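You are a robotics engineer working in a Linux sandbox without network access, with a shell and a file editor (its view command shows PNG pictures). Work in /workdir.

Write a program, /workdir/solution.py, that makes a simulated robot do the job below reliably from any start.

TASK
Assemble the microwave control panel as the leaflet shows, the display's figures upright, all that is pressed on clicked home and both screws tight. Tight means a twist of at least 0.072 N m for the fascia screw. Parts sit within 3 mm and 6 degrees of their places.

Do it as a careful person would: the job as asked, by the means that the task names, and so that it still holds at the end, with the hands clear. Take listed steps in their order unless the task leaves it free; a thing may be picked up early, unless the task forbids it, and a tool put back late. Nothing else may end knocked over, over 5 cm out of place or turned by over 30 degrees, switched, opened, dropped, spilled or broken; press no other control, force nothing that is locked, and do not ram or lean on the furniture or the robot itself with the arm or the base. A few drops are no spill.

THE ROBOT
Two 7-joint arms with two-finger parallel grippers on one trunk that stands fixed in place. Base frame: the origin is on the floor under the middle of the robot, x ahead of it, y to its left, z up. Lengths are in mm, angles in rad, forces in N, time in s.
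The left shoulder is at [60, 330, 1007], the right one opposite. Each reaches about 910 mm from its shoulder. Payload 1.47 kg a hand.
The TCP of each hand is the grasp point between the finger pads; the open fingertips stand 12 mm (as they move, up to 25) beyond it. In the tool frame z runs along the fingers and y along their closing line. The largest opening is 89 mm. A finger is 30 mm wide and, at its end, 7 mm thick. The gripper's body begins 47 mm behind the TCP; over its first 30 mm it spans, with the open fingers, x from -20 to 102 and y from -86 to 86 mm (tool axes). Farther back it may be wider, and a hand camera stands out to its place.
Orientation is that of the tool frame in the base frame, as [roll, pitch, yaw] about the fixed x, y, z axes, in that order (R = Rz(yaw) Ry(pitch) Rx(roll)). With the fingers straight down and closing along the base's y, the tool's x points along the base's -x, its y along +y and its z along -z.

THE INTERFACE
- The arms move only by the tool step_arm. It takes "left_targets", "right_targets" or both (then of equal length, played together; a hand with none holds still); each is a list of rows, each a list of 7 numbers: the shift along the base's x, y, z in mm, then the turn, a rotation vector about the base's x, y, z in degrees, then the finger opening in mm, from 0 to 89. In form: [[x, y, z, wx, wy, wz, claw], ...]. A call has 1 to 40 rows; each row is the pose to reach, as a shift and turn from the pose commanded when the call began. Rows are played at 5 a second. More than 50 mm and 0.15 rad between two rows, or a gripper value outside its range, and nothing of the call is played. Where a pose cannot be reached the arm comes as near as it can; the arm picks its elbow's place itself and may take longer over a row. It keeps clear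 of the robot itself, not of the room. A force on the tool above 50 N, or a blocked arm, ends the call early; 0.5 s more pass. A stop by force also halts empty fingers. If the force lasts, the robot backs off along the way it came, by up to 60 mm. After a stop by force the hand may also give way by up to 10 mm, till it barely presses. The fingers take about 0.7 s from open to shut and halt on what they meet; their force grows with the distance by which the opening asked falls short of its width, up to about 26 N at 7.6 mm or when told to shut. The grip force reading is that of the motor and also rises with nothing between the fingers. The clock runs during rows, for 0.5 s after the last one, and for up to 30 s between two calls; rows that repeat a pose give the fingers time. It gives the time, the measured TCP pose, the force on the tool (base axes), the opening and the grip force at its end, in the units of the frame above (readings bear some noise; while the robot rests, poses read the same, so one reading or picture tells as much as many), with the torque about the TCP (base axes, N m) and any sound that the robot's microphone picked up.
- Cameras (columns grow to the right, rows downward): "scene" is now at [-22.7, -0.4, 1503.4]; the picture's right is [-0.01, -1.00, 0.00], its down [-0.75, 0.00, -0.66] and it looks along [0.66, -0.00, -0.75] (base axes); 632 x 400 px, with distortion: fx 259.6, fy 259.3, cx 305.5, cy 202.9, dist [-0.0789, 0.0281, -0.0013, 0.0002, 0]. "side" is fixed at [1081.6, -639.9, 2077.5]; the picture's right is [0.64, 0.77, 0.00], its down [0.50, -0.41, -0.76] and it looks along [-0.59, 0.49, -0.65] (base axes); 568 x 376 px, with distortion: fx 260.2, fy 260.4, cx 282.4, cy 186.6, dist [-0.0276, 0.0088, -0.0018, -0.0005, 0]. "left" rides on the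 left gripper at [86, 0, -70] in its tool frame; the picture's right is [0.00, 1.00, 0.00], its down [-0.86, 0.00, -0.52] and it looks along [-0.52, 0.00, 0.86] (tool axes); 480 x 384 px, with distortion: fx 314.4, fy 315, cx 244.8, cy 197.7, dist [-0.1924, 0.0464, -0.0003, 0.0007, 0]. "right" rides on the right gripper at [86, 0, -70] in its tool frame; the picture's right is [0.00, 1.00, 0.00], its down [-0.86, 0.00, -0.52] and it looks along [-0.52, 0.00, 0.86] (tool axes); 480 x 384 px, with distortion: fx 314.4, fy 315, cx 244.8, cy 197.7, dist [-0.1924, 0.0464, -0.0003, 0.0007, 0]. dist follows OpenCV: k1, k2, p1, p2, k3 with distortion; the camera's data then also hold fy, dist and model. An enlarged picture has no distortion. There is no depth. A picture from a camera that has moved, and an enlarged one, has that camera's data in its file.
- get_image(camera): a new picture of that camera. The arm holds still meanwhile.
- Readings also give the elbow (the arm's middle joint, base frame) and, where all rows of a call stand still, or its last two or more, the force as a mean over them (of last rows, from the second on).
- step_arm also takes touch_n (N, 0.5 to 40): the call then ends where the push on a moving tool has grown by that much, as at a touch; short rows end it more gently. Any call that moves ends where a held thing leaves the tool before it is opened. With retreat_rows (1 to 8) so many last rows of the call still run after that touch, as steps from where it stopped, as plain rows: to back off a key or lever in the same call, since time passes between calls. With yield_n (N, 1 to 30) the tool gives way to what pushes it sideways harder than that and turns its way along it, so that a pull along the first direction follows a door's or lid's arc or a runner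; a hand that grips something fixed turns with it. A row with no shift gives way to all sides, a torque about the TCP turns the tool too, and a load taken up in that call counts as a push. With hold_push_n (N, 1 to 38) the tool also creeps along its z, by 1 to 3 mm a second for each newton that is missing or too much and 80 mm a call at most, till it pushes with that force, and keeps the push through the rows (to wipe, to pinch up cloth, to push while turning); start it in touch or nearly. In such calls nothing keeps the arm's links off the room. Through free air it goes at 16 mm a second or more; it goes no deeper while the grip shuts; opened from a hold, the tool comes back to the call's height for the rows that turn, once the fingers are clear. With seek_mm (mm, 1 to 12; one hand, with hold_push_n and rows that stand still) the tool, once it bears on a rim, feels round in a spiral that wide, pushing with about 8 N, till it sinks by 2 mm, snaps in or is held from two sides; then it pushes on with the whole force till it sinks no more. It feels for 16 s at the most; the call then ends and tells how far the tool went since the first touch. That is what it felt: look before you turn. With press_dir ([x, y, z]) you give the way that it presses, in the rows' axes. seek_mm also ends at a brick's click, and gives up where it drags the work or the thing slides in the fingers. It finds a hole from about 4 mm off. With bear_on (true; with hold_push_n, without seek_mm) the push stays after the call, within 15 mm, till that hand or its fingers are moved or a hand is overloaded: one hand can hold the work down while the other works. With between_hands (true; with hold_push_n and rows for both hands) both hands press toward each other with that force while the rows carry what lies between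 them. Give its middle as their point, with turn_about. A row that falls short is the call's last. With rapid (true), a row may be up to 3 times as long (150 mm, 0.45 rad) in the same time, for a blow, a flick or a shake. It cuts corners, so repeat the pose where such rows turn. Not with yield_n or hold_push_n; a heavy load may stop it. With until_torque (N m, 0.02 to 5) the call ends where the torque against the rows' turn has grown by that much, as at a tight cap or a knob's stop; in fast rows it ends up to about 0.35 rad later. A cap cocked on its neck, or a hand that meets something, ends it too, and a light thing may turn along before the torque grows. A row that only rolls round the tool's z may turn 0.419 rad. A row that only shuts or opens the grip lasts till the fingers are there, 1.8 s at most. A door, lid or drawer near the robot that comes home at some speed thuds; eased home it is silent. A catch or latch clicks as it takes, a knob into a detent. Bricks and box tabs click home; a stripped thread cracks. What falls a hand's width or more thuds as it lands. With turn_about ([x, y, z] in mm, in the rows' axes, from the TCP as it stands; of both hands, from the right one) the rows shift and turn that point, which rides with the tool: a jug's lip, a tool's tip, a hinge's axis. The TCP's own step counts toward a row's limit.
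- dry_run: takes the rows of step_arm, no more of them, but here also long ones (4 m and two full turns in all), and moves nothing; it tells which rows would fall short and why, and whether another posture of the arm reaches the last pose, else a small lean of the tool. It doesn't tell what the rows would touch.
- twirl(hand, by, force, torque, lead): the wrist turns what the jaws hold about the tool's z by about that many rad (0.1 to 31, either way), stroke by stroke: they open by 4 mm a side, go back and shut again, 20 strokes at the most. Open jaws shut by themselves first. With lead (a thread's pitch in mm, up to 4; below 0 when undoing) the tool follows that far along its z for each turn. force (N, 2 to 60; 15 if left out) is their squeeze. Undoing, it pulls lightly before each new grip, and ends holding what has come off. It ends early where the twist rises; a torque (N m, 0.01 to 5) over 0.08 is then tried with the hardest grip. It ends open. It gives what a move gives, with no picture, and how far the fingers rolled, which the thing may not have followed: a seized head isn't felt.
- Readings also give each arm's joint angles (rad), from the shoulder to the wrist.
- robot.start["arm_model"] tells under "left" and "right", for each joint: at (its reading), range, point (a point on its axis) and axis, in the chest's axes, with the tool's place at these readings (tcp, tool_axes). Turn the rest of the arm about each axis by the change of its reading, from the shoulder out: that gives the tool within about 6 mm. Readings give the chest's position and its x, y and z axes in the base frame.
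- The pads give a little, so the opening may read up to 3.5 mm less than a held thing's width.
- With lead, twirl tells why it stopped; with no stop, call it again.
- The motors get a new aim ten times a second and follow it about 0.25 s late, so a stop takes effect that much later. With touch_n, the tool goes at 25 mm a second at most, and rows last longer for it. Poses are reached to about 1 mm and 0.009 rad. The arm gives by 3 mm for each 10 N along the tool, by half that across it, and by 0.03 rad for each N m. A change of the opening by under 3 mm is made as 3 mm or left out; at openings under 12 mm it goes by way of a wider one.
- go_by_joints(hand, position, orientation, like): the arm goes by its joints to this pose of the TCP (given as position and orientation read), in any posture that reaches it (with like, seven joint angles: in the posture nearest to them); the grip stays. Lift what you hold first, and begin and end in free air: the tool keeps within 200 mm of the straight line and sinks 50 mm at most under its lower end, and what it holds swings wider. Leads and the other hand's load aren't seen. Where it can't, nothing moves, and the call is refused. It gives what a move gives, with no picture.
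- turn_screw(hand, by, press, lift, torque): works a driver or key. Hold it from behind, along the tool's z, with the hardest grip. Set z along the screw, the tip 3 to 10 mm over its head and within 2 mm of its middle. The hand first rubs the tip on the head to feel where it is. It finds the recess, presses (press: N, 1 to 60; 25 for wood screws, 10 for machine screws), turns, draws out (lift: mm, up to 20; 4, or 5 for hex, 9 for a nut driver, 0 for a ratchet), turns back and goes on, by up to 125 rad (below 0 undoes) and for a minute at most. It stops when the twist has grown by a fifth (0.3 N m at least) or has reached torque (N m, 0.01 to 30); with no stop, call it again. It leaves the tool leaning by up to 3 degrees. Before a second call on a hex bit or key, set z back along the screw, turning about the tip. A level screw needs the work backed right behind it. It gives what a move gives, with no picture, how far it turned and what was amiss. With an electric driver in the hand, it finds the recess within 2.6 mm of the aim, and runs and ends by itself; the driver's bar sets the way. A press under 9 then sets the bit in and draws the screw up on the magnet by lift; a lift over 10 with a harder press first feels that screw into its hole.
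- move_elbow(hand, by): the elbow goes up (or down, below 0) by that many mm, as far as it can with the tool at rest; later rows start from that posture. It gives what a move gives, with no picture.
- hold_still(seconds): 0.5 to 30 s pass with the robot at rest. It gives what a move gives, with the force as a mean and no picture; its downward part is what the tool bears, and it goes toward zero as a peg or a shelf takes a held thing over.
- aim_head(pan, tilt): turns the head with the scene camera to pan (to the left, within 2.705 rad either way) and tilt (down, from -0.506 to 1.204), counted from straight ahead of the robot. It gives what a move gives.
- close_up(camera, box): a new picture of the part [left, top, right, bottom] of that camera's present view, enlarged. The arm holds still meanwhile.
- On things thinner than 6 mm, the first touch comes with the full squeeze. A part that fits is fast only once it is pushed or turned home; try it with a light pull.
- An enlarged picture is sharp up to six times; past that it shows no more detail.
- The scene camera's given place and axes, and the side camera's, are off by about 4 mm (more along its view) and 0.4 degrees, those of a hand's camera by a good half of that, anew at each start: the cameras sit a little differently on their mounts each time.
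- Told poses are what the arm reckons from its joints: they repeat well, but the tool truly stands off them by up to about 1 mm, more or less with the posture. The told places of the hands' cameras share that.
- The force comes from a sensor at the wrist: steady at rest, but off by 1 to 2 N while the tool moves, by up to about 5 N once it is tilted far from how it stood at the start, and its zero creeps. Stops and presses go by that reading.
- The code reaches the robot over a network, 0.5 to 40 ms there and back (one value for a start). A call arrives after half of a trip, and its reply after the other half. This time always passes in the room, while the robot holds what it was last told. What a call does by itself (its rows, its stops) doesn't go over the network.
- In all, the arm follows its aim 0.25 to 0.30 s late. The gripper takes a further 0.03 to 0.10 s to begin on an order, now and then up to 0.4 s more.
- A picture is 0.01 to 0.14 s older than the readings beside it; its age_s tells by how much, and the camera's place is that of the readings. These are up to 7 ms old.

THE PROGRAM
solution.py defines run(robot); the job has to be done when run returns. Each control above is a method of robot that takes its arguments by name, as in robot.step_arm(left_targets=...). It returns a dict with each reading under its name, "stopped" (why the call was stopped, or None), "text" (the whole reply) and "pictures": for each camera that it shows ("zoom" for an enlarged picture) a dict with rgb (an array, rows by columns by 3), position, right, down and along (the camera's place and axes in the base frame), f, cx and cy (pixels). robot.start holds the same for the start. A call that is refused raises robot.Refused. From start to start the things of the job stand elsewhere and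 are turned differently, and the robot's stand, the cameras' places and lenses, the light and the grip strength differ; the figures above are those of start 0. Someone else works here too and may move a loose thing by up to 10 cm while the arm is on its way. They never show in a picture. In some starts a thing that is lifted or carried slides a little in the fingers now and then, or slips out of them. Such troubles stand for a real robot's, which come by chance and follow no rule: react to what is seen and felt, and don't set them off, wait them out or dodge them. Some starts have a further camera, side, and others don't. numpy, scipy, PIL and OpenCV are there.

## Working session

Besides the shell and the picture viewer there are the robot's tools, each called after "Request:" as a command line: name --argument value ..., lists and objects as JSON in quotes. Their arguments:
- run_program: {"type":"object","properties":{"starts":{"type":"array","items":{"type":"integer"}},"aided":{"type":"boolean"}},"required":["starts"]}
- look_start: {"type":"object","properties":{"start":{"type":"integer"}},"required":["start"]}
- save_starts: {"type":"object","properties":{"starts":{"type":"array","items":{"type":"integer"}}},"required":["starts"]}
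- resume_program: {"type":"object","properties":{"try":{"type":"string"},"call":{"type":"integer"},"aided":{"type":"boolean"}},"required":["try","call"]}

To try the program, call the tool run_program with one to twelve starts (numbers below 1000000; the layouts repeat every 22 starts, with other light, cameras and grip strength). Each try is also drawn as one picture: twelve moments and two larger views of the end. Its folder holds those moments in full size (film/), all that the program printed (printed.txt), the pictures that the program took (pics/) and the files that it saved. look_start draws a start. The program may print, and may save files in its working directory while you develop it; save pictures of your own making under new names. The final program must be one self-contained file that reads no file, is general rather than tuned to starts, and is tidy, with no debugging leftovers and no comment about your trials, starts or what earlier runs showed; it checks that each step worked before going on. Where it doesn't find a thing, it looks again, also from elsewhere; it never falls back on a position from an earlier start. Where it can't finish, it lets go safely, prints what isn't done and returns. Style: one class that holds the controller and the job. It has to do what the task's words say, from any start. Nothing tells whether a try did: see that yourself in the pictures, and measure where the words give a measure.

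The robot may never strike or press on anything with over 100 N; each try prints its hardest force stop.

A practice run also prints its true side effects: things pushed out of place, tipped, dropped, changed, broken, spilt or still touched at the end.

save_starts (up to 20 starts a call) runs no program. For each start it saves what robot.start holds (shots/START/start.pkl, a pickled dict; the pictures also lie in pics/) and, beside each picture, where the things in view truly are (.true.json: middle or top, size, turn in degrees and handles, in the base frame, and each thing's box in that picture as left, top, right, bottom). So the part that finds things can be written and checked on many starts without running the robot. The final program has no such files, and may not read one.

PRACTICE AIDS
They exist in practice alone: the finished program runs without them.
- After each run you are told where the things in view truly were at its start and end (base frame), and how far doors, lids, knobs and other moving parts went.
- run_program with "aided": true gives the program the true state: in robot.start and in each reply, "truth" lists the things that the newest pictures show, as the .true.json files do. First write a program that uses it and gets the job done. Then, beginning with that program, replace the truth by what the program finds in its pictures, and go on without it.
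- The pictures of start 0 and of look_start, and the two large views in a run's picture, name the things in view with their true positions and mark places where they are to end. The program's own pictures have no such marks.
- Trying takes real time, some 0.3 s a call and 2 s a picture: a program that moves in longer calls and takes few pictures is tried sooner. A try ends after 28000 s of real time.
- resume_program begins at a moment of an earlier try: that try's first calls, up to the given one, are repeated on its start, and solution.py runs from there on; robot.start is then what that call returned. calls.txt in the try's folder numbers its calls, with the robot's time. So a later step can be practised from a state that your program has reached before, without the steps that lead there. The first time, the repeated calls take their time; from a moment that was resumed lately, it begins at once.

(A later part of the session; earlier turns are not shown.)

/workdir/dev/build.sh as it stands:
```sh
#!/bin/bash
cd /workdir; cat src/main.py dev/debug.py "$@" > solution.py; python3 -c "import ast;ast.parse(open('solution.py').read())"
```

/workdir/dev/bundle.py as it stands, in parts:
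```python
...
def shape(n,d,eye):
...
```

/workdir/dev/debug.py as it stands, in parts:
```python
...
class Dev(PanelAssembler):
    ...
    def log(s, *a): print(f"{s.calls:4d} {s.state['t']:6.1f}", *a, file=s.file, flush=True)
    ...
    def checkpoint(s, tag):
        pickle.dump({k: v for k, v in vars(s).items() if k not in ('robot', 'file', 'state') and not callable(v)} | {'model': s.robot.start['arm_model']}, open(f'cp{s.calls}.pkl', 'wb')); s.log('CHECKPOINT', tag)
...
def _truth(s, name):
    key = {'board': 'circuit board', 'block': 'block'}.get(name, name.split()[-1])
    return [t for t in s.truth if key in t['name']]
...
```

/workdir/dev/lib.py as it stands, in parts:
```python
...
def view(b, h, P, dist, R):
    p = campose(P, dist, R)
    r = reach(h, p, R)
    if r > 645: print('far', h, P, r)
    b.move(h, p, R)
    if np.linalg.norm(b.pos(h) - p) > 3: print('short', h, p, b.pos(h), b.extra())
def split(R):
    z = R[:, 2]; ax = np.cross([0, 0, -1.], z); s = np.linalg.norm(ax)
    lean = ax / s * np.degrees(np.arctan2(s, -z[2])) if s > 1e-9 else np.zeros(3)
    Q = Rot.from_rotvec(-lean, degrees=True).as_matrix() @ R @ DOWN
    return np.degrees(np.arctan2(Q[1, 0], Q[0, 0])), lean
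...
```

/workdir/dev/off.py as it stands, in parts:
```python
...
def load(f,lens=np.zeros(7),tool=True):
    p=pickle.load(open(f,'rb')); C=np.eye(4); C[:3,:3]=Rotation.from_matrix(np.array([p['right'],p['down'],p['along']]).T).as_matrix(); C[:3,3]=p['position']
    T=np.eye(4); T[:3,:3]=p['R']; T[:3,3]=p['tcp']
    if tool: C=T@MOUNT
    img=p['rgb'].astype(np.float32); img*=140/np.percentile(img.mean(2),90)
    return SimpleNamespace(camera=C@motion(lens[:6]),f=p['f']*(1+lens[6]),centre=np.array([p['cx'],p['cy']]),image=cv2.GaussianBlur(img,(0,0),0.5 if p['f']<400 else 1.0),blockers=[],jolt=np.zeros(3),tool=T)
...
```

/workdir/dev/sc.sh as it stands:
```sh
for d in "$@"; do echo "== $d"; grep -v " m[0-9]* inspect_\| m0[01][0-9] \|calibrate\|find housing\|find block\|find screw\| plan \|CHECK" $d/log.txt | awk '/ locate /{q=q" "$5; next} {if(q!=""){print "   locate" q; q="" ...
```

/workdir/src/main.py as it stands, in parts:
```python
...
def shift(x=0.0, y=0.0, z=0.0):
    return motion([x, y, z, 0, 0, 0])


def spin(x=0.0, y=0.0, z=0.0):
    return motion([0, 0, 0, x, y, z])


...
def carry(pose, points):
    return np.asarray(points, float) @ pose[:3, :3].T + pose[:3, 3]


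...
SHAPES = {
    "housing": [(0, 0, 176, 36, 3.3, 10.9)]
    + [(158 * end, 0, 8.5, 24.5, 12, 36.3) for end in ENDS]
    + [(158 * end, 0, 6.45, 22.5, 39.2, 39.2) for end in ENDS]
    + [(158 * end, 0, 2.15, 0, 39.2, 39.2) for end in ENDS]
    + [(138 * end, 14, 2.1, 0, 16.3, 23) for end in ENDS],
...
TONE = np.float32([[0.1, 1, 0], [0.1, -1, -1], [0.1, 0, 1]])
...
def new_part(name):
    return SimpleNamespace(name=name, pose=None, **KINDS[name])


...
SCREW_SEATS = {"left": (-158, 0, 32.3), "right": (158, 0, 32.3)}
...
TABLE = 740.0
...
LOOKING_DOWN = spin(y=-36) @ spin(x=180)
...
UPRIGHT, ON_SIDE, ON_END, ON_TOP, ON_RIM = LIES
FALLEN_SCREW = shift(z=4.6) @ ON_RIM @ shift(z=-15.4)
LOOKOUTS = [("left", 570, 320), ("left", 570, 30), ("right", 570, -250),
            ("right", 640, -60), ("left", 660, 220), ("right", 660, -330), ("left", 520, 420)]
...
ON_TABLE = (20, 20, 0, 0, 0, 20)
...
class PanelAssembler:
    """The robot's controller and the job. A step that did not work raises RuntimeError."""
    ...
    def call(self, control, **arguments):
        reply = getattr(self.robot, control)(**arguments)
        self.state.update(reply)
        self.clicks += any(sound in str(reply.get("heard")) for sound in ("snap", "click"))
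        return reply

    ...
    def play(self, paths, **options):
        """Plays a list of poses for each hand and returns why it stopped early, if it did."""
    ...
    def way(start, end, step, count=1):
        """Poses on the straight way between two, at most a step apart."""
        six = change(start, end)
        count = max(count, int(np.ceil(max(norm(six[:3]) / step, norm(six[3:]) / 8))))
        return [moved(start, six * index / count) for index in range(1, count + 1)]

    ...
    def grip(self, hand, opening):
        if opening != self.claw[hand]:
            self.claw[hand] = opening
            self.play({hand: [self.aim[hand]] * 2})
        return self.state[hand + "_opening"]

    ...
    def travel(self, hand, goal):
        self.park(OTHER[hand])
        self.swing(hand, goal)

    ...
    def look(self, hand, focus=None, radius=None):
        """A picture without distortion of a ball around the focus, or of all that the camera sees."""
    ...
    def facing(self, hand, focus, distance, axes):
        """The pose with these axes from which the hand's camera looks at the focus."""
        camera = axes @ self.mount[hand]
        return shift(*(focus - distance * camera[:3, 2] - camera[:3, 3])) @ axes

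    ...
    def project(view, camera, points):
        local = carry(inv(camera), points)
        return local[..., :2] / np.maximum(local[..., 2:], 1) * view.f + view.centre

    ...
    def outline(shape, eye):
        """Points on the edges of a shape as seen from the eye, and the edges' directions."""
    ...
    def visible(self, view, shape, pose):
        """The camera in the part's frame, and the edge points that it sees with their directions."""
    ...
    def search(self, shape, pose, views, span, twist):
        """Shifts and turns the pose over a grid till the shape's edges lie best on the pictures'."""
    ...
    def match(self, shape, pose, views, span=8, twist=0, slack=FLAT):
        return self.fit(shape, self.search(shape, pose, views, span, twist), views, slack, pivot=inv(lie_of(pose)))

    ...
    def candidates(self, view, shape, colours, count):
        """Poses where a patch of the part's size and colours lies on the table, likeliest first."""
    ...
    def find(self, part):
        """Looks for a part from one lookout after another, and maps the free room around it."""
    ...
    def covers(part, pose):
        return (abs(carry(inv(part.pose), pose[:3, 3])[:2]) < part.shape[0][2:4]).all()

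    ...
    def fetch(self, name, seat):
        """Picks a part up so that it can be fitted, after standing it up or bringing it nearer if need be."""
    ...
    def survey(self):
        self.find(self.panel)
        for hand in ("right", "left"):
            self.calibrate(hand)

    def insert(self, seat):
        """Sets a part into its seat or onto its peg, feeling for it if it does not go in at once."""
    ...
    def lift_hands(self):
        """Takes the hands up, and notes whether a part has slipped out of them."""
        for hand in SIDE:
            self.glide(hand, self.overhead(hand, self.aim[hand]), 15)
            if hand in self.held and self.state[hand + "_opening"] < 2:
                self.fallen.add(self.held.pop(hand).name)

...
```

```bash
cd /workdir; for s in 111 115 118 120; do echo "== $s"; grep "inspect_screw q [01]" runs/065_start$s/log.txt | python3 -c "
import sys,re,numpy as np
hit=[];miss=[]
for l in sys.stdin:
    m=re.search(r'^ *(\d+).* q (\S+) \[(\S+) (\S+) \S+\]@(\S+)(?: TRUE fascia screw \[(\S+) (\S+) (\S+)\]@(\S+) tilt (\d+))?',l)
    c,q,x,y,yaw,tx,ty,tz,tyaw,tilt=m.groups()
    if tx and np.hypot(float(x)-float(tx),float(y)-float(ty))<12: hit.append(f'{c}:q{q}/tilt{tilt}/d{np.hypot(float(x)-float(tx),float(y)-float(ty)):.0f}/z{tz[:3]}')
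    else: miss.append((float(q),c,x,y))
print(' hits',' '.join(hit)); print(' misses',len(miss),sorted(miss)[::-1][:3])
"; dev/sc.sh runs/065_start$s | grep -v "inspect_screw\|^runs\|find_screw\| m[0-9]" | tail -n +5 | head -24; done
```

```text
== 111
 hits 
 misses 112 [(0.35, '303', '752.0', '32.7'), (0.34, '297', '623.2', '-382.4'), (0.33, '60', '618.0', '-384.5')]
locate q=0.96 q=0.97
192 ERR the fingers met something over the screw
328 FAIL find RuntimeError('the screw is nowhere to be seen')
locate q=0.96 q=0.96
336 grip 8.7 28.1
337 measure_held [776.4 -156.7 747.7]@-97.5 tilt 0.2 T [777 -156 757]@-98 tilt 1
341 measure_held [658.4 -86.7 846.3]@-84.4 tilt 0.2 T [658 -86 855]@-85 tilt 1
== 115
 hits 60:q0.52/tilt80/d3/z743 85:q0.56/tilt80/d2/z743
 misses 57 [(0.44, '114', '800.0', '-353.0'), (0.33, '129', '890.3', '-355.5'), (0.31, '176', '532.0', '264.9')]
67 lower err [-0.2 0 -0.9 -0 0 0]
68 grip 9.2 27.9
69 measure_held [758 -331.8 743.3]@-165.4 tilt 80.1 T [757 -325 744]@-148 tilt 80
75 lower err [-0.2 -0 1.5 -0.1 0.1 -0]
77 retrieve done
locate q=0.70 q=0.85
92 lower err [-0.2 0.1 -0.2 0 -0.2 0.2]
93 grip 8.8 27.4
94 measure_held [558.2 -112.4 742.2]@-81.6 tilt 80 T [550 -113 744]@-75 tilt 82
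95 retrieve done
98 measure_held [620.9 -81.6 849.1]@-87.2 tilt 1.7 T [620 -80 858]@-44 tilt 3
237 FAIL find RuntimeError('the screw is nowhere to be seen')
locate q=0.96 q=0.96
245 grip 9.2 28.4
246 measure_held [747.6 -238.7 747.6]@-97 tilt 0.6 T [747 -237 757]@-82 tilt 1
250 measure_held [621.3 -82.5 848.7]@-87.3 tilt 0.1 T [621 -81 858]@-72 tilt 1
== 118
 hits 58:q0.47/tilt80/d1/z743 77:q0.36/tilt80/d5/z743 94:q0.37/tilt80/d5/z743 129:q0.33/tilt80/d4/z743 169:q0.32/tilt80/d6/z743
 misses 52 [(0.37, '75', '730.0', '-366.6'), (0.35, '85', '640.9', '-365.1'), (0.34, '188', '566.5', '305.3')]
64 FAIL lower RuntimeError('the right hand met something on its way down')
64 FAIL retrieve RuntimeError('the right hand met something on its way down')
64 ERR the right hand met something on its way down
200 FAIL find RuntimeError('the screw is nowhere to be seen')
locate q=0.90 q=0.91
208 grip 8.8 27.6
209 measure_held [708.4 -194.9 748]@-121.5 tilt 0.7 T [708 -195 757]@-61 tilt 3
213 measure_held [564.1 -91.1 849.2]@-103.1 tilt 0.1 T [564 -91 858]@-43 tilt 3
== 120
 hits 83:q0.33/tilt75/d7/z759
 misses 111 [(0.39, '154', '855.2', '-366.8'), (0.36, '122', '776.2', '-382.3'), (0.35, '325', '649.7', '326.1')]
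locate q=0.90 q=0.90
193 grip 8.8 28.2
194 measure_held [736.2 -187.1 748.3]@-98.8 tilt 0.6 T [736 -188 757]@-69 tilt 0
198 measure_held [647.4 -133.9 849.4]@-81.5 tilt 0 T [648 -134 858]@-52 tilt 1
337 FAIL find RuntimeError('the screw is nowhere to be seen')
locate q=0.76 q=0.75
344 ERR the fingers met something over the screw
```

```bash
cd /workdir; python3 - <<'E'
import re,subprocess,cv2,numpy as np
ims=[]
for s,calls in ((115,(60,85)),(118,(58,77,94,129,169)),(120,(83,))):
    L=open(f'runs/065_start{s}/log.txt').read().split('\n')
    for c in calls:
        r=[(float(m[2]),m[1]) for l in L if (m:=re.match(rf' *{c} .* m(\d+) inspect_screw q=(\S+)',l))]
        q,n=max(r); im=cv2.imread(f'runs/065_start{s}/m{n}.jpg'); im=cv2.resize(im,None,fx=.75,fy=.75,interpolation=cv2.INTER_AREA); cv2.putText(im,f'{s} {c} {q}',(4,16),0,.6,(0,255,255),2); ims.append(im)
cv2.imwrite('/tmp/m.png',np.vstack([np.hstack(ims[:4]),np.hstack(ims[4:])]))
E
```

```text
(no output)
```

View /tmp/m.png

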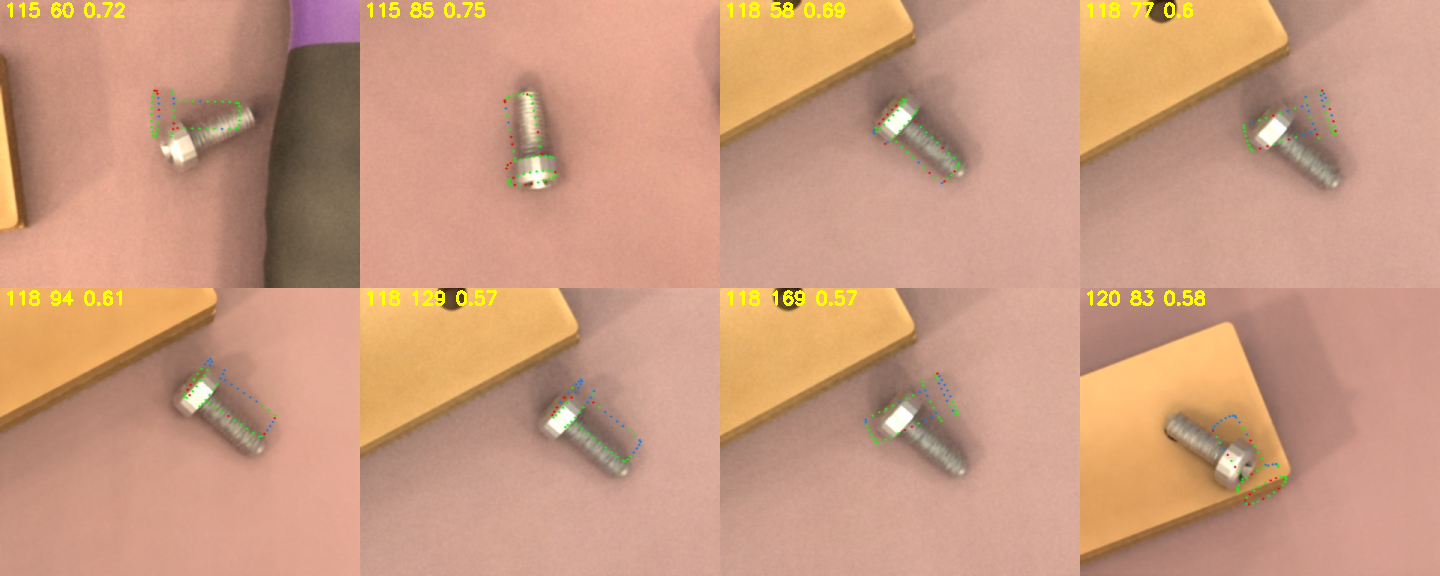

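```bash
cd /workdir; cat > /tmp/e.py <<'E'
def run(robot):
    s = Dev(robot); s.survey(); s.find0 = s.find
    s.find = lambda p: s.find0(p) if p.name != 'screw' else (_ for _ in ()).throw(RuntimeError('x'))
    for i, d in enumerate(((4, 3, 45), (-9, 14, 80))):
        try:
            s.fetch('screw', SCREW_SEATS['right'])
            (hand, part), = s.held.items(); s.held.clear()
            path = s.way(s.aim[hand], shift(*d) @ s.aim[hand], 20)
            s.play({hand: path[:-1]}); s.claw[hand] = 20; s.play({hand: path[-1:] * 8})
            s.call('hold_still', seconds=3)
        except (RuntimeError, robot.Refused) as e: s.log('ERR', e); s.lift_hands()
    block = s.find(new_part('block')); s.checkpoint('drop'); data = []; true = []
    pack = lambda v: SimpleNamespace(**{**vars(v), 'image': v.image.astype(np.float16)})
    for hand, x, y in [LOOKOUTS[i] for i in (2, 3, 1, 5)]:
        s.travel(hand, s.facing(hand, np.array([x, y, TABLE]), 480, LOOKING_DOWN)); s.grip(hand, 89)
        o = s.look(hand); true = _truth(s, 'screw'); true = [t for t in true if 'block' not in t['name']]
        spots = [np.array(t['centre'], float) + (2, -3, 0) for t in true] + [g[:3, 3] for g in s.candidates(o, SHAPES['screw'], ('grey', 'white', 'dark'), 16) if not s.covers(s.panel, g)][:6]
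        data.append((pack(o), true, [(p, pack(s.look(hand, p, 30))) for p in spots]))
    pickle.dump((block.pose, s.panel.pose, data), open('views.pkl', 'wb'))
    s.log('DROP', [(t['centre'], t['yaw'], t.get('tilt')) for t in data[0][1]])
E
dev/build.sh /tmp/e.py
```

```text
(no output)
```

Request:
run_program --starts '[132,134,137,141,142]' --aided true

```text
start 132: the program ran to its end; ended at 114 s after 112 calls; force stops 0; side effects: none; picture: runs/066_start132/film.png
truly, at the start (base frame, mm): panel housing middle [608.0, 13.0, 759.0], turned -72.0 degrees; panel circuit board middle [741.0, 29.0, 768.0], turned -89.0 degrees; panel fascia middle [818.0, 6.0, 755.0], turned -93.0 degrees; display module middle [625.0, 312.0, 751.0], turned -60.0 degrees; plug-in relay middle [672.0, 218.0, 748.0], turned -90.0 degrees; plug-in relay middle [593.0, 395.0, 748.0], turned -120.0 degrees; buzzer middle [641.0, 413.0, 747.0], turned -75.0 degrees; blue panel button middle [744.0, -180.0, 746.0], turned -92.0 degrees; yellow panel button middle [567.0, -229.0, 746.0], turned -113.0 degrees; white panel button middle [641.0, -315.0, 746.0], turned -109.0 degrees; red panel button middle [698.0, -195.0, 746.0], turned -86.0 degrees; green panel button middle [557.0, -271.0, 746.0], turned -89.0 degrees; panel knob middle [688.0, 324.0, 748.0], turned -73.0 degrees; panel knob middle [762.0, 415.0, 748.0], turned -73.0 degrees; fascia screw middle [720.0, -250.0, 757.0], turned -116.0 degrees; fascia screw middle [705.0, -282.0, 757.0], turned -116.0 degrees
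truly, at the end (base frame, mm): panel housing middle [608.0, 13.0, 759.0], turned -72.0 degrees; panel circuit board middle [741.0, 29.0, 768.0], turned -89.0 degrees; panel fascia middle [818.0, 6.0, 755.0], turned -93.0 degrees; display module middle [625.0, 312.0, 751.0], turned -60.0 degrees; plug-in relay middle [672.0, 218.0, 748.0], turned -90.0 degrees; plug-in relay middle [593.0, 395.0, 748.0], turned -120.0 degrees; buzzer middle [641.0, 413.0, 747.0], turned -75.0 degrees; blue panel button middle [744.0, -180.0, 746.0], turned -92.0 degrees; yellow panel button middle [567.0, -229.0, 746.0], turned -113.0 degrees; white panel button middle [641.0, -315.0, 746.0], turned -109.0 degrees; red panel button middle [698.0, -195.0, 746.0], turned -86.0 degrees; green panel button middle [557.0, -271.0, 746.0], turned -89.0 degrees; panel knob middle [688.0, 324.0, 748.0], turned -73.0 degrees; panel knob middle [762.0, 415.0, 748.0], turned -73.0 degrees; fascia screw middle [720.0, -250.0, 757.0], turned -116.0 degrees; fascia screw middle [695.0, -276.0, 765.0], turned -117.0 degrees

start 134: the program ran to its end; ended at 112 s after 112 calls; force stops 0; side effects: none; picture: runs/066_start134/film.png
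truly, at the start (base frame, mm): panel housing middle [600.0, 33.0, 759.0], turned -97.0 degrees; panel circuit board middle [718.0, 22.0, 768.0], turned -87.0 degrees; panel fascia middle [824.0, -54.0, 755.0], turned -93.0 degrees; display module middle [612.0, 344.0, 751.0], turned -100.0 degrees; plug-in relay middle [732.0, 206.0, 748.0], turned -79.0 degrees; plug-in relay middle [567.0, 387.0, 748.0], turned -124.0 degrees; buzzer middle [678.0, 403.0, 747.0], turned -108.0 degrees; blue panel button middle [550.0, -195.0, 746.0], turned -95.0 degrees; yellow panel button middle [611.0, -199.0, 746.0], turned -116.0 degrees; white panel button middle [664.0, -299.0, 746.0], turned -104.0 degrees; red panel button middle [653.0, -211.0, 746.0], turned -93.0 degrees; green panel button middle [592.0, -273.0, 746.0], turned -109.0 degrees; panel knob middle [676.0, 345.0, 748.0], turned -118.0 degrees; panel knob middle [743.0, 299.0, 748.0], turned -100.0 degrees; fascia screw middle [704.0, -194.0, 757.0], turned -75.0 degrees; fascia screw middle [713.0, -228.0, 757.0], turned -75.0 degrees
truly, at the end (base frame, mm): panel housing middle [600.0, 33.0, 759.0], turned -97.0 degrees; panel circuit board middle [718.0, 22.0, 768.0], turned -87.0 degrees; panel fascia middle [824.0, -54.0, 755.0], turned -93.0 degrees; display module middle [612.0, 344.0, 751.0], turned -100.0 degrees; plug-in relay middle [732.0, 206.0, 748.0], turned -79.0 degrees; plug-in relay middle [567.0, 387.0, 748.0], turned -124.0 degrees; buzzer middle [678.0, 403.0, 747.0], turned -108.0 degrees; blue panel button middle [550.0, -195.0, 746.0], turned -95.0 degrees; yellow panel button middle [611.0, -199.0, 746.0], turned -116.0 degrees; white panel button middle [664.0, -299.0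, 746.0], turned -104.0 degrees; red panel button middle [653.0, -211.0, 746.0], turned -93.0 degrees; green panel button middle [592.0, -273.0, 746.0], turned -109.0 degrees; panel knob middle [676.0, 345.0, 748.0], turned -118.0 degrees; panel knob middle [743.0, 299.0, 748.0], turned -100.0 degrees; fascia screw middle [707.0, -129.0, 749.0], turned -54.0 degrees; fascia screw middle [717.0, -220.0, 759.0], turned -102.0 degrees

start 137: the program ran to its end; ended at 113 s after 112 calls; force stops 0; side effects: none; picture: runs/066_start137/film.png
truly, at the start (base frame, mm): panel housing middle [614.0, 76.0, 759.0], turned -87.0 degrees; panel circuit board middle [725.0, 112.0, 768.0], turned -82.0 degrees; panel fascia middle [837.0, -8.0, 755.0], turned -98.0 degrees; display module middle [533.0, 242.0, 751.0], turned -95.0 degrees; plug-in relay middle [636.0, 287.0, 748.0], turned -105.0 degrees; plug-in relay middle [653.0, 326.0, 748.0], turned -110.0 degrees; buzzer middle [577.0, 407.0, 747.0], turned -82.0 degrees; blue panel button middle [557.0, -155.0, 746.0], turned -123.0 degrees; yellow panel button middle [684.0, -124.0, 746.0], turned -107.0 degrees; white panel button middle [591.0, -192.0, 746.0], turned -94.0 degrees; red panel button middle [741.0, -154.0, 746.0], turned -105.0 degrees; green panel button middle [688.0, -285.0, 746.0], turned -101.0 degrees; panel knob middle [879.0, 241.0, 748.0], turned -117.0 degrees; panel knob middle [808.0, 255.0, 748.0], turned -118.0 degrees; board rest middle [725.0, 112.0, 745.0], turned -82.0 degrees
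truly, at the end (base frame, mm): panel housing middle [614.0, 76.0, 759.0], turned -87.0 degrees; panel circuit board middle [725.0, 112.0, 768.0], turned -82.0 degrees; panel fascia middle [837.0, -8.0, 755.0], turned -98.0 degrees; display module middle [533.0, 242.0, 751.0], turned -95.0 degrees; plug-in relay middle [636.0, 287.0, 748.0], turned -105.0 degrees; plug-in relay middle [653.0, 326.0, 748.0], turned -110.0 degrees; buzzer middle [577.0, 407.0, 747.0], turned -82.0 degrees; blue panel button middle [557.0, -155.0, 746.0], turned -123.0 degrees; yellow panel button middle [684.0, -124.0, 746.0], turned -107.0 degrees; white panel button middle [591.0, -192.0, 746.0], turned -94.0 degrees; red panel button middle [741.0, -154.0, 746.0], turned -105.0 degrees; green panel button middle [688.0, -285.0, 746.0], turned -101.0 degrees; panel knob middle [879.0, 241.0, 748.0], turned -117.0 degrees; panel knob middle [808.0, 255.0, 748.0], turned -118.0 degrees; fascia screw middle [740.0, -226.0, 765.0], turned -82.0 degrees; fascia screw middle [772.0, -323.0, 743.0], turned 106.0 degrees

start 141: the program ran to its end; ended at 113 s after 112 calls; force stops 0; side effects: none; picture: runs/066_start141/film.png
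truly, at the start (base frame, mm): panel housing middle [625.0, 23.0, 759.0], turned -90.0 degrees; panel circuit board middle [709.0, 21.0, 768.0], turned -92.0 degrees; panel fascia middle [830.0, -18.0, 755.0], turned -86.0 degrees; display module middle [606.0, 277.0, 751.0], turned -60.0 degrees; plug-in relay middle [664.0, 228.0, 748.0], turned -105.0 degrees; plug-in relay middle [662.0, 270.0, 748.0], turned -119.0 degrees; buzzer middle [759.0, 299.0, 747.0], turned -64.0 degrees; blue panel button middle [775.0, -258.0, 746.0], turned -65.0 degrees; yellow panel button middle [544.0, -120.0, 746.0], turned -75.0 degrees; white panel button middle [566.0, -325.0, 746.0], turned -116.0 degrees; red panel button middle [569.0, -198.0, 746.0], turned -124.0 degrees; green panel button middle [574.0, -254.0, 746.0], turned -86.0 degrees; panel knob middle [741.0, 229.0, 748.0], turned -89.0 degrees; panel knob middle [815.0, 295.0, 748.0], turned -65.0 degrees; fascia screw middle [718.0, -224.0, 757.0], turned -91.0 degrees; fascia screw middle [718.0, -260.0, 757.0], turned -91.0 degrees
truly, at the end (base frame, mm): panel housing middle [625.0, 23.0, 759.0], turned -90.0 degrees; panel circuit board middle [709.0, 21.0, 768.0], turned -92.0 degrees; panel fascia middle [830.0, -18.0, 755.0], turned -86.0 degrees; display module middle [606.0, 277.0, 751.0], turned -60.0 degrees; plug-in relay middle [664.0, 228.0, 748.0], turned -105.0 degrees; plug-in relay middle [662.0, 270.0, 748.0], turned -119.0 degrees; buzzer middle [759.0, 299.0, 747.0], turned -64.0 degrees; blue panel button middle [775.0, -258.0, 746.0], turned -65.0 degrees; yellow panel button middle [544.0, -120.0, 746.0], turned -75.0 degrees; white panel button middle [566.0, -325.0, 746.0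], turned -116.0 degrees; red panel button middle [569.0, -198.0, 746.0], turned -124.0 degrees; green panel button middle [574.0, -254.0, 746.0], turned -86.0 degrees; panel knob middle [741.0, 229.0, 748.0], turned -89.0 degrees; panel knob middle [815.0, 295.0, 748.0], turned -65.0 degrees; fascia screw middle [705.0, -134.0, 743.0], turned -162.0 degrees; fascia screw middle [726.0, -283.0, 749.0], turned -178.0 degrees

start 142: the program ran to its end; ended at 109 s after 112 calls; force stops 0; side effects: none; picture: runs/066_start142/film.png
truly, at the start (base frame, mm): panel housing middle [624.0, 23.0, 759.0], turned -81.0 degrees; panel circuit board middle [739.0, 65.0, 768.0], turned -88.0 degrees; panel fascia middle [817.0, 25.0, 755.0], turned -88.0 degrees; display module middle [644.0, 341.0, 751.0], turned -80.0 degrees; plug-in relay middle [588.0, 310.0, 748.0], turned -68.0 degrees; plug-in relay middle [715.0, 359.0, 748.0], turned -61.0 degrees; buzzer middle [614.0, 408.0, 747.0], turned -99.0 degrees; blue panel button middle [667.0, -275.0, 746.0], turned -79.0 degrees; yellow panel button middle [534.0, -180.0, 746.0], turned -81.0 degrees; white panel button middle [569.0, -203.0, 746.0], turned -79.0 degrees; red panel button middle [653.0, -217.0, 746.0], turned -108.0 degrees; green panel button middle [524.0, -251.0, 746.0], turned -67.0 degrees; panel knob middle [837.0, 250.0, 748.0], turned -60.0 degrees; panel knob middle [774.0, 307.0, 748.0], turned -128.0 degrees; fascia screw middle [736.0, -188.0, 757.0], turned -69.0 degrees; fascia screw middle [750.0, -222.0, 757.0], turned -69.0 degrees
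truly, at the end (base frame, mm): panel housing middle [624.0, 23.0, 759.0], turned -81.0 degrees; panel circuit board middle [739.0, 65.0, 768.0], turned -88.0 degrees; panel fascia middle [817.0, 25.0, 755.0], turned -88.0 degrees; display module middle [644.0, 341.0, 751.0], turned -80.0 degrees; plug-in relay middle [588.0, 310.0, 748.0], turned -68.0 degrees; plug-in relay middle [715.0, 359.0, 748.0], turned -61.0 degrees; buzzer middle [614.0, 408.0, 747.0], turned -99.0 degrees; blue panel button middle [667.0, -275.0, 746.0], turned -79.0 degrees; yellow panel button middle [534.0, -180.0, 746.0], turned -81.0 degrees; white panel button middle [569.0, -203.0, 746.0], turned -79.0 degrees; red panel button middle [653.0, -217.0, 746.0], turned -108.0 degrees; green panel button middle [524.0, -251.0, 746.0], turned -67.0 degrees; panel knob middle [837.0, 250.0, 748.0], turned -60.0 degrees; panel knob middle [774.0, 307.0, 748.0], turned -128.0 degrees; fascia screw middle [749.0, -196.0, 759.0], turned -164.0 degrees; fascia screw middle [742.0, -208.0, 765.0], turned -71.0 degrees
```

```bash
cd /workdir; cat > dev/g1.py <<'E'
import sys,pickle,cv2,numpy as np
sys.path.insert(0,'src'); from main import *
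def grey(im):
    im=cv2.GaussianBlur(im.astype(np.float32),(0,0),1.5); r=np.log((im[...,0]+4)/(im[...,1]+4)); return np.clip((np.median(r)-r)/0.16,0,1)
rows=[]
for s in (132,134,137,141,142):
    block,panel,data=pickle.load(open(f'runs/066_start{s}/views.pkl','rb'))
    o,true,z=data[0]; print(s,[(t['centre'],t['yaw'],t.get('tilt')) for t in true]); r=[]
    for p,v in z[:2]:
        im=v.image.astype(np.float32)[42:342,90:390]; r+= [np.clip(im[:,:,::-1]*1.3,0,255), np.dstack([grey(v.image)[42:342,90:390]*255]*3)]
    rows.append(cv2.resize(np.hstack(r).astype(np.uint8),None,fx=.6,fy=.6,interpolation=cv2.INTER_AREA))
rows.append(rows[0]*0)
cv2.imwrite('/tmp/m.png',np.vstack([np.hstack(rows[i:i+2]) for i in (0,2,4)]))
E
python3 dev/g1.py
```

```text
132 [([720.0, -250.0, 757.0], -116.0, 0), ([695.0, -276.0, 765.0], -117.0, 0)]
134 [([707.0, -129.0, 749.0], -54.0, 22), ([717.0, -220.0, 759.0], -102.0, 79)]
137 [([740.0, -226.0, 765.0], -82.0, 0), ([772.0, -323.0, 743.0], 106.0, 80)]
141 [([705.0, -134.0, 743.0], -162.0, 80), ([726.0, -283.0, 749.0], -178.0, 180)]
142 [([749.0, -196.0, 759.0], -164.0, 80), ([742.0, -208.0, 765.0], -71.0, 0)]
```

View /tmp/m.png

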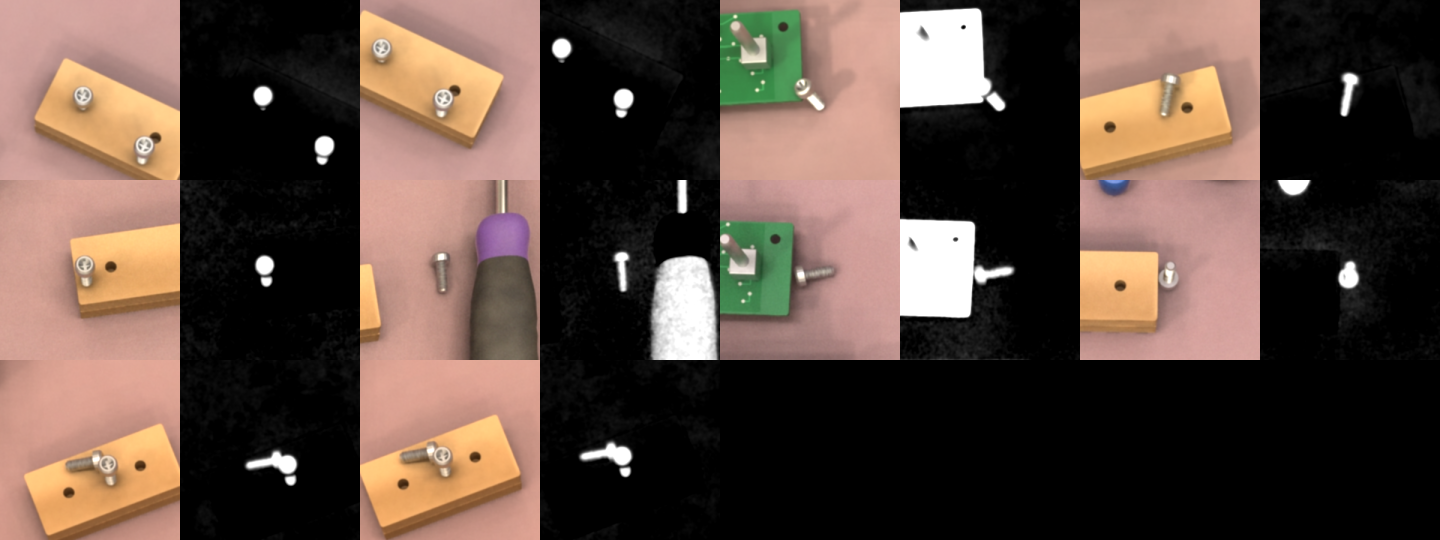

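```bash
cd /workdir; cat > dev/g2.py <<'E'
import sys,pickle,cv2,numpy as np,time
sys.path.insert(0,'src'); from main import *
P=PanelAssembler.__new__(PanelAssembler)
def grey(view,blur=1.5):
    redness=np.log(cv2.GaussianBlur(view.image.astype(np.float32),(0,0),blur)+4)@TONE[:,1]
    g=np.clip((np.percentile(redness,70)-redness)/0.2,0,1)
    return SimpleNamespace(**{**vars(view),'image':np.dstack([np.float32(g*g*(3-2*g)*100)]*3)})
SH=SHAPES['screw']
def overlap(view,pose):
    pts,_=P.outline([(0,0,4.4,0,14,17.5)],carry(inv(pose),view.camera[:3,3])); m=np.zeros(view.image.shape[:2],np.uint8)
    for blk in ((0,0,4.4,0,14,17.5),(0,0,2.5,0,0.5,14)):
        pts,_=P.outline([blk],carry(inv(pose),view.camera[:3,3])); cv2.fillConvexPoly(m,cv2.convexHull(P.project(view,view.camera,carry(pose,pts)).round().astype(np.int32)),1)
    near=cv2.dilate(m,np.ones((25,25),np.uint8)); g=view.image[...,0]/100
    return (g*m).sum()/(np.maximum(g,m)*near).sum()
for s in (132,134,137,141,142):
    bp,panel,data=pickle.load(open(f'runs/066_start{s}/views.pkl','rb')); block=new_part('block'); block.pose=bp
    neg=[]
    for o,true,z in data[:3]:
        o.image=o.image.astype(np.float32)
        c=P.candidates(o,SH,('grey','white','dark'),16)
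        for i,(p,v) in enumerate(z):
            v=grey(v); g=shift(p[0],p[1],TABLE)
            g[2,3]+=16*P.covers(block,g); t0=time.time()
            hyp=[spin(),shift(z=17.8)@ON_TOP]+[spin(z=t)@FALLEN_SCREW for t in range(0,360,45)]
            r=[P.match(SH,g@h,[v],11,0 if k<2 else 30,ON_TABLE) for k,h in enumerate(hyp)]
            ov=[overlap(v,x[0]) for x in r]; k=int(np.argmax(ov)); c0=carry(r[k][0],(0,0,8.8))
            near=[t for t in true if norm(np.array(t['centre'][:2])-c0[:2])<14]
            if i<len(true): t=true[i]; print(s,f"tilt {t['tilt']:3d} z {t['centre'][2]:.0f} | k {k} iou {ov[k]:.2f} up {ov[0]:.2f} top {ov[1]:.2f} lie {max(ov[2:]):.2f} q {r[k][1]:.2f} err {np.round(c0-t['centre'],1)} rank",[j for j,x in enumerate(c) if norm(x[:2,3]-t['centre'][:2])<12][:1])
            elif not near: neg.append(round(ov[k],2))
    print('  neg',sorted(neg)[::-1][:6])
E
python3 dev/g2.py
```

```text
132 tilt   0 z 757 | k 0 iou 0.59 up 0.59 top 0.58 lie 0.44 q 0.27 err [-4.2 -1.8  7.8] rank []
132 tilt   0 z 765 | k 0 iou 0.76 up 0.76 top 0.57 lie 0.43 q 0.76 err [-1.6 -1.7 -0.2] rank [13]
132 tilt   0 z 757 | k 0 iou 0.56 up 0.56 top 0.54 lie 0.43 q 0.32 err [-4.7  2.2  7.8] rank []
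132 tilt   0 z 765 | k 0 iou 0.72 up 0.72 top 0.49 lie 0.46 q 0.74 err [-3.8 -1.7 -0.2] rank []
132 tilt   0 z 757 | k 0 iou 0.49 up 0.49 top 0.41 lie 0.44 q 0.31 err [-3.7  4.2  7.8] rank []
132 tilt   0 z 765 | k 0 iou 0.67 up 0.67 top 0.39 lie 0.60 q 0.63 err [-1.4 -1.5 -0.2] rank []
  neg [np.float32(0.5), np.float32(nan), np.float32(0.5), np.float32(0.48), np.float32(0.48), np.float32(0.47)]
134 tilt  22 z 749 | k 6 iou 0.41 up 0.34 top 0.34 lie 0.41 q 0.21 err [-1.  -0.5 -5.5] rank [1]
134 tilt  79 z 759 | k 1 iou 0.28 up 0.03 top 0.28 lie 0.25 q 0.17 err [-7.8 -0.   6. ] rank []
134 tilt  22 z 749 | k 9 iou 0.41 up 0.04 top 0.19 lie 0.41 q 0.21 err [ 9.4  2.7 -5.5] rank [6]
134 tilt  79 z 759 | k 1 iou 0.36 up 0.25 top 0.36 lie 0.25 q 0.18 err [ 6.3 -3.6  6. ] rank []
134 tilt  22 z 749 | k 9 iou 0.45 up 0.45 top 0.21 lie 0.45 q 0.15 err [ 1.5  2.1 -5.5] rank [5]
134 tilt  79 z 759 | k 5 iou 0.26 up 0.17 top 0.17 lie 0.26 q 0.12 err [ 2.6 -7.2  0.5] rank []
  neg [np.float32(0.58), np.float32(nan), np.float32(0.53), np.float32(0.5), np.float32(0.49), np.float32(0.48)]
137 tilt   0 z 765 | k 0 iou 0.71 up 0.71 top 0.50 lie 0.41 q 0.71 err [-0.  -0.5 -0.2] rank []
137 tilt  80 z 743 | k 4 iou 0.30 up 0.29 top 0.27 lie 0.30 q 0.24 err [3.9 0.9 0.5] rank [1]
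137 tilt   0 z 765 | k 0 iou 0.72 up 0.72 top 0.51 lie 0.42 q 0.66 err [-1.1 -0.6 -0.2] rank []
137 tilt  80 z 743 | k 1 iou 0.31 up 0.24 top 0.31 lie 0.28 q 0.16 err [ 6.7 -2.4  6. ] rank [0]
137 tilt   0 z 765 | k 0 iou 0.70 up 0.70 top 0.36 lie 0.62 q 0.78 err [-0.8 -3.5 -0.2] rank []
137 tilt  80 z 743 | k 1 iou 0.31 up 0.24 top 0.31 lie 0.30 q 0.16 err [ 7.1 -5.8  6. ] rank [0]
  neg [np.float32(0.51), np.float32(0.51), np.float32(0.5), np.float32(0.49), np.float32(0.48), np.float32(0.48)]
141 tilt  80 z 743 | k 1 iou 0.33 up 0.07 top 0.33 lie 0.24 q 0.33 err [0.3 6.3 6. ] rank [2]
141 tilt 180 z 749 | k 1 iou 0.77 up 0.60 top 0.77 lie 0.57 q 0.48 err [ 0.2 -1.1  0. ] rank [1]
141 tilt  80 z 743 | k 7 iou 0.47 up 0.06 top 0.04 lie 0.47 q 0.44 err [-0.1 -0.8  0.5] rank [4]
141 tilt 180 z 749 | k 1 iou 0.45 up 0.03 top 0.45 lie 0.37 q 0.26 err [-1.2 -1.   0. ] rank [3]
141 tilt  80 z 743 | k 6 iou 0.46 up 0.15 top 0.07 lie 0.46 q 0.31 err [ 1.4 -0.5  0.5] rank [4]
141 tilt 180 z 749 | k 1 iou 0.36 up 0.29 top 0.36 lie 0.34 q 0.25 err [ 2.8 -4.6  0. ] rank [2]
  neg [np.float32(0.51), np.float32(0.49), np.float32(0.48), np.float32(0.48), np.float32(0.48), np.float32(0.46)]
142 tilt  80 z 759 | k 0 iou 0.59 up 0.59 top 0.43 lie 0.49 q 0.72 err [ -7.  -10.9   5.8] rank [5]
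142 tilt   0 z 765 | k 0 iou 0.60 up 0.60 top 0.44 lie 0.51 q 0.70 err [-0.   1.1 -0.2] rank []
142 tilt  80 z 759 | k 0 iou 0.68 up 0.68 top 0.52 lie 0.39 q 0.81 err [ -7.2 -11.3   5.8] rank []
142 tilt   0 z 765 | k 0 iou 0.67 up 0.67 top 0.49 lie 0.40 q 0.81 err [-0.2  0.8 -0.2] rank []
142 tilt  80 z 759 | k 0 iou 0.65 up 0.65 top 0.33 lie 0.44 q 0.79 err [ -6.7 -12.3   5.8] rank []
142 tilt   0 z 765 | k 0 iou 0.64 up 0.64 top 0.39 lie 0.57 q 0.72 err [ 0.3 -0.3 -0.2] rank []
  neg [np.float32(0.49), np.float32(0.47), np.float32(0.47), np.float32(0.46), np.float32(nan), np.float32(nan)]/workdir/dev/g2.py:14: RuntimeWarning: invalid value encountered in scalar divide
  return (g*m).sum()/(np.maximum(g,m)*near).sum()
```

```bash
cd /workdir; cat > /tmp/g3.py <<'E'
exec(open('dev/g2.py').read().split('for s in (132')[0])
ims=[]
for s,i in ((134,1),(137,1),(141,0),(132,1)):
    bp,panel,data=pickle.load(open(f'runs/066_start{s}/views.pkl','rb')); block=new_part('block'); block.pose=bp
    p,v=data[0][2][i]; v=grey(v); g=shift(p[0],p[1],TABLE); g[2,3]+=16*P.covers(block,g)
    hyp=[spin()]+[spin(z=t)@FALLEN_SCREW for t in range(0,360,45)]
    r=[P.match(SH,g@h,[v],11,30,ON_TABLE) for h in hyp]; k=int(np.argmax([overlap(v,x[0]) for x in r]))
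    im=np.uint8(v.image*2); cam,pts,_,_=P.visible(v,SH,r[k][0])
    for q in P.project(v,cam,pts): cv2.circle(im,tuple(q.round().astype(int)),1,(0,0,255),-1)
    ims.append(cv2.resize(im[92:292,140:340],None,fx=1.7,fy=1.7)); print(v.f,v.image.shape,norm(v.camera[:3,3]-p))
cv2.imwrite('/tmp/m.png',np.hstack(ims))
E
python3 /tmp/g3.py
```

```text
1753.7288136627224 (384, 480, 3) 499.6062684382297
1654.3902626477113 (384, 480, 3) 539.9447843463445
1724.289801809777 (384, 480, 3) 519.9220756181472
1783.089046791607 (384, 480, 3) 482.6843997354157
```

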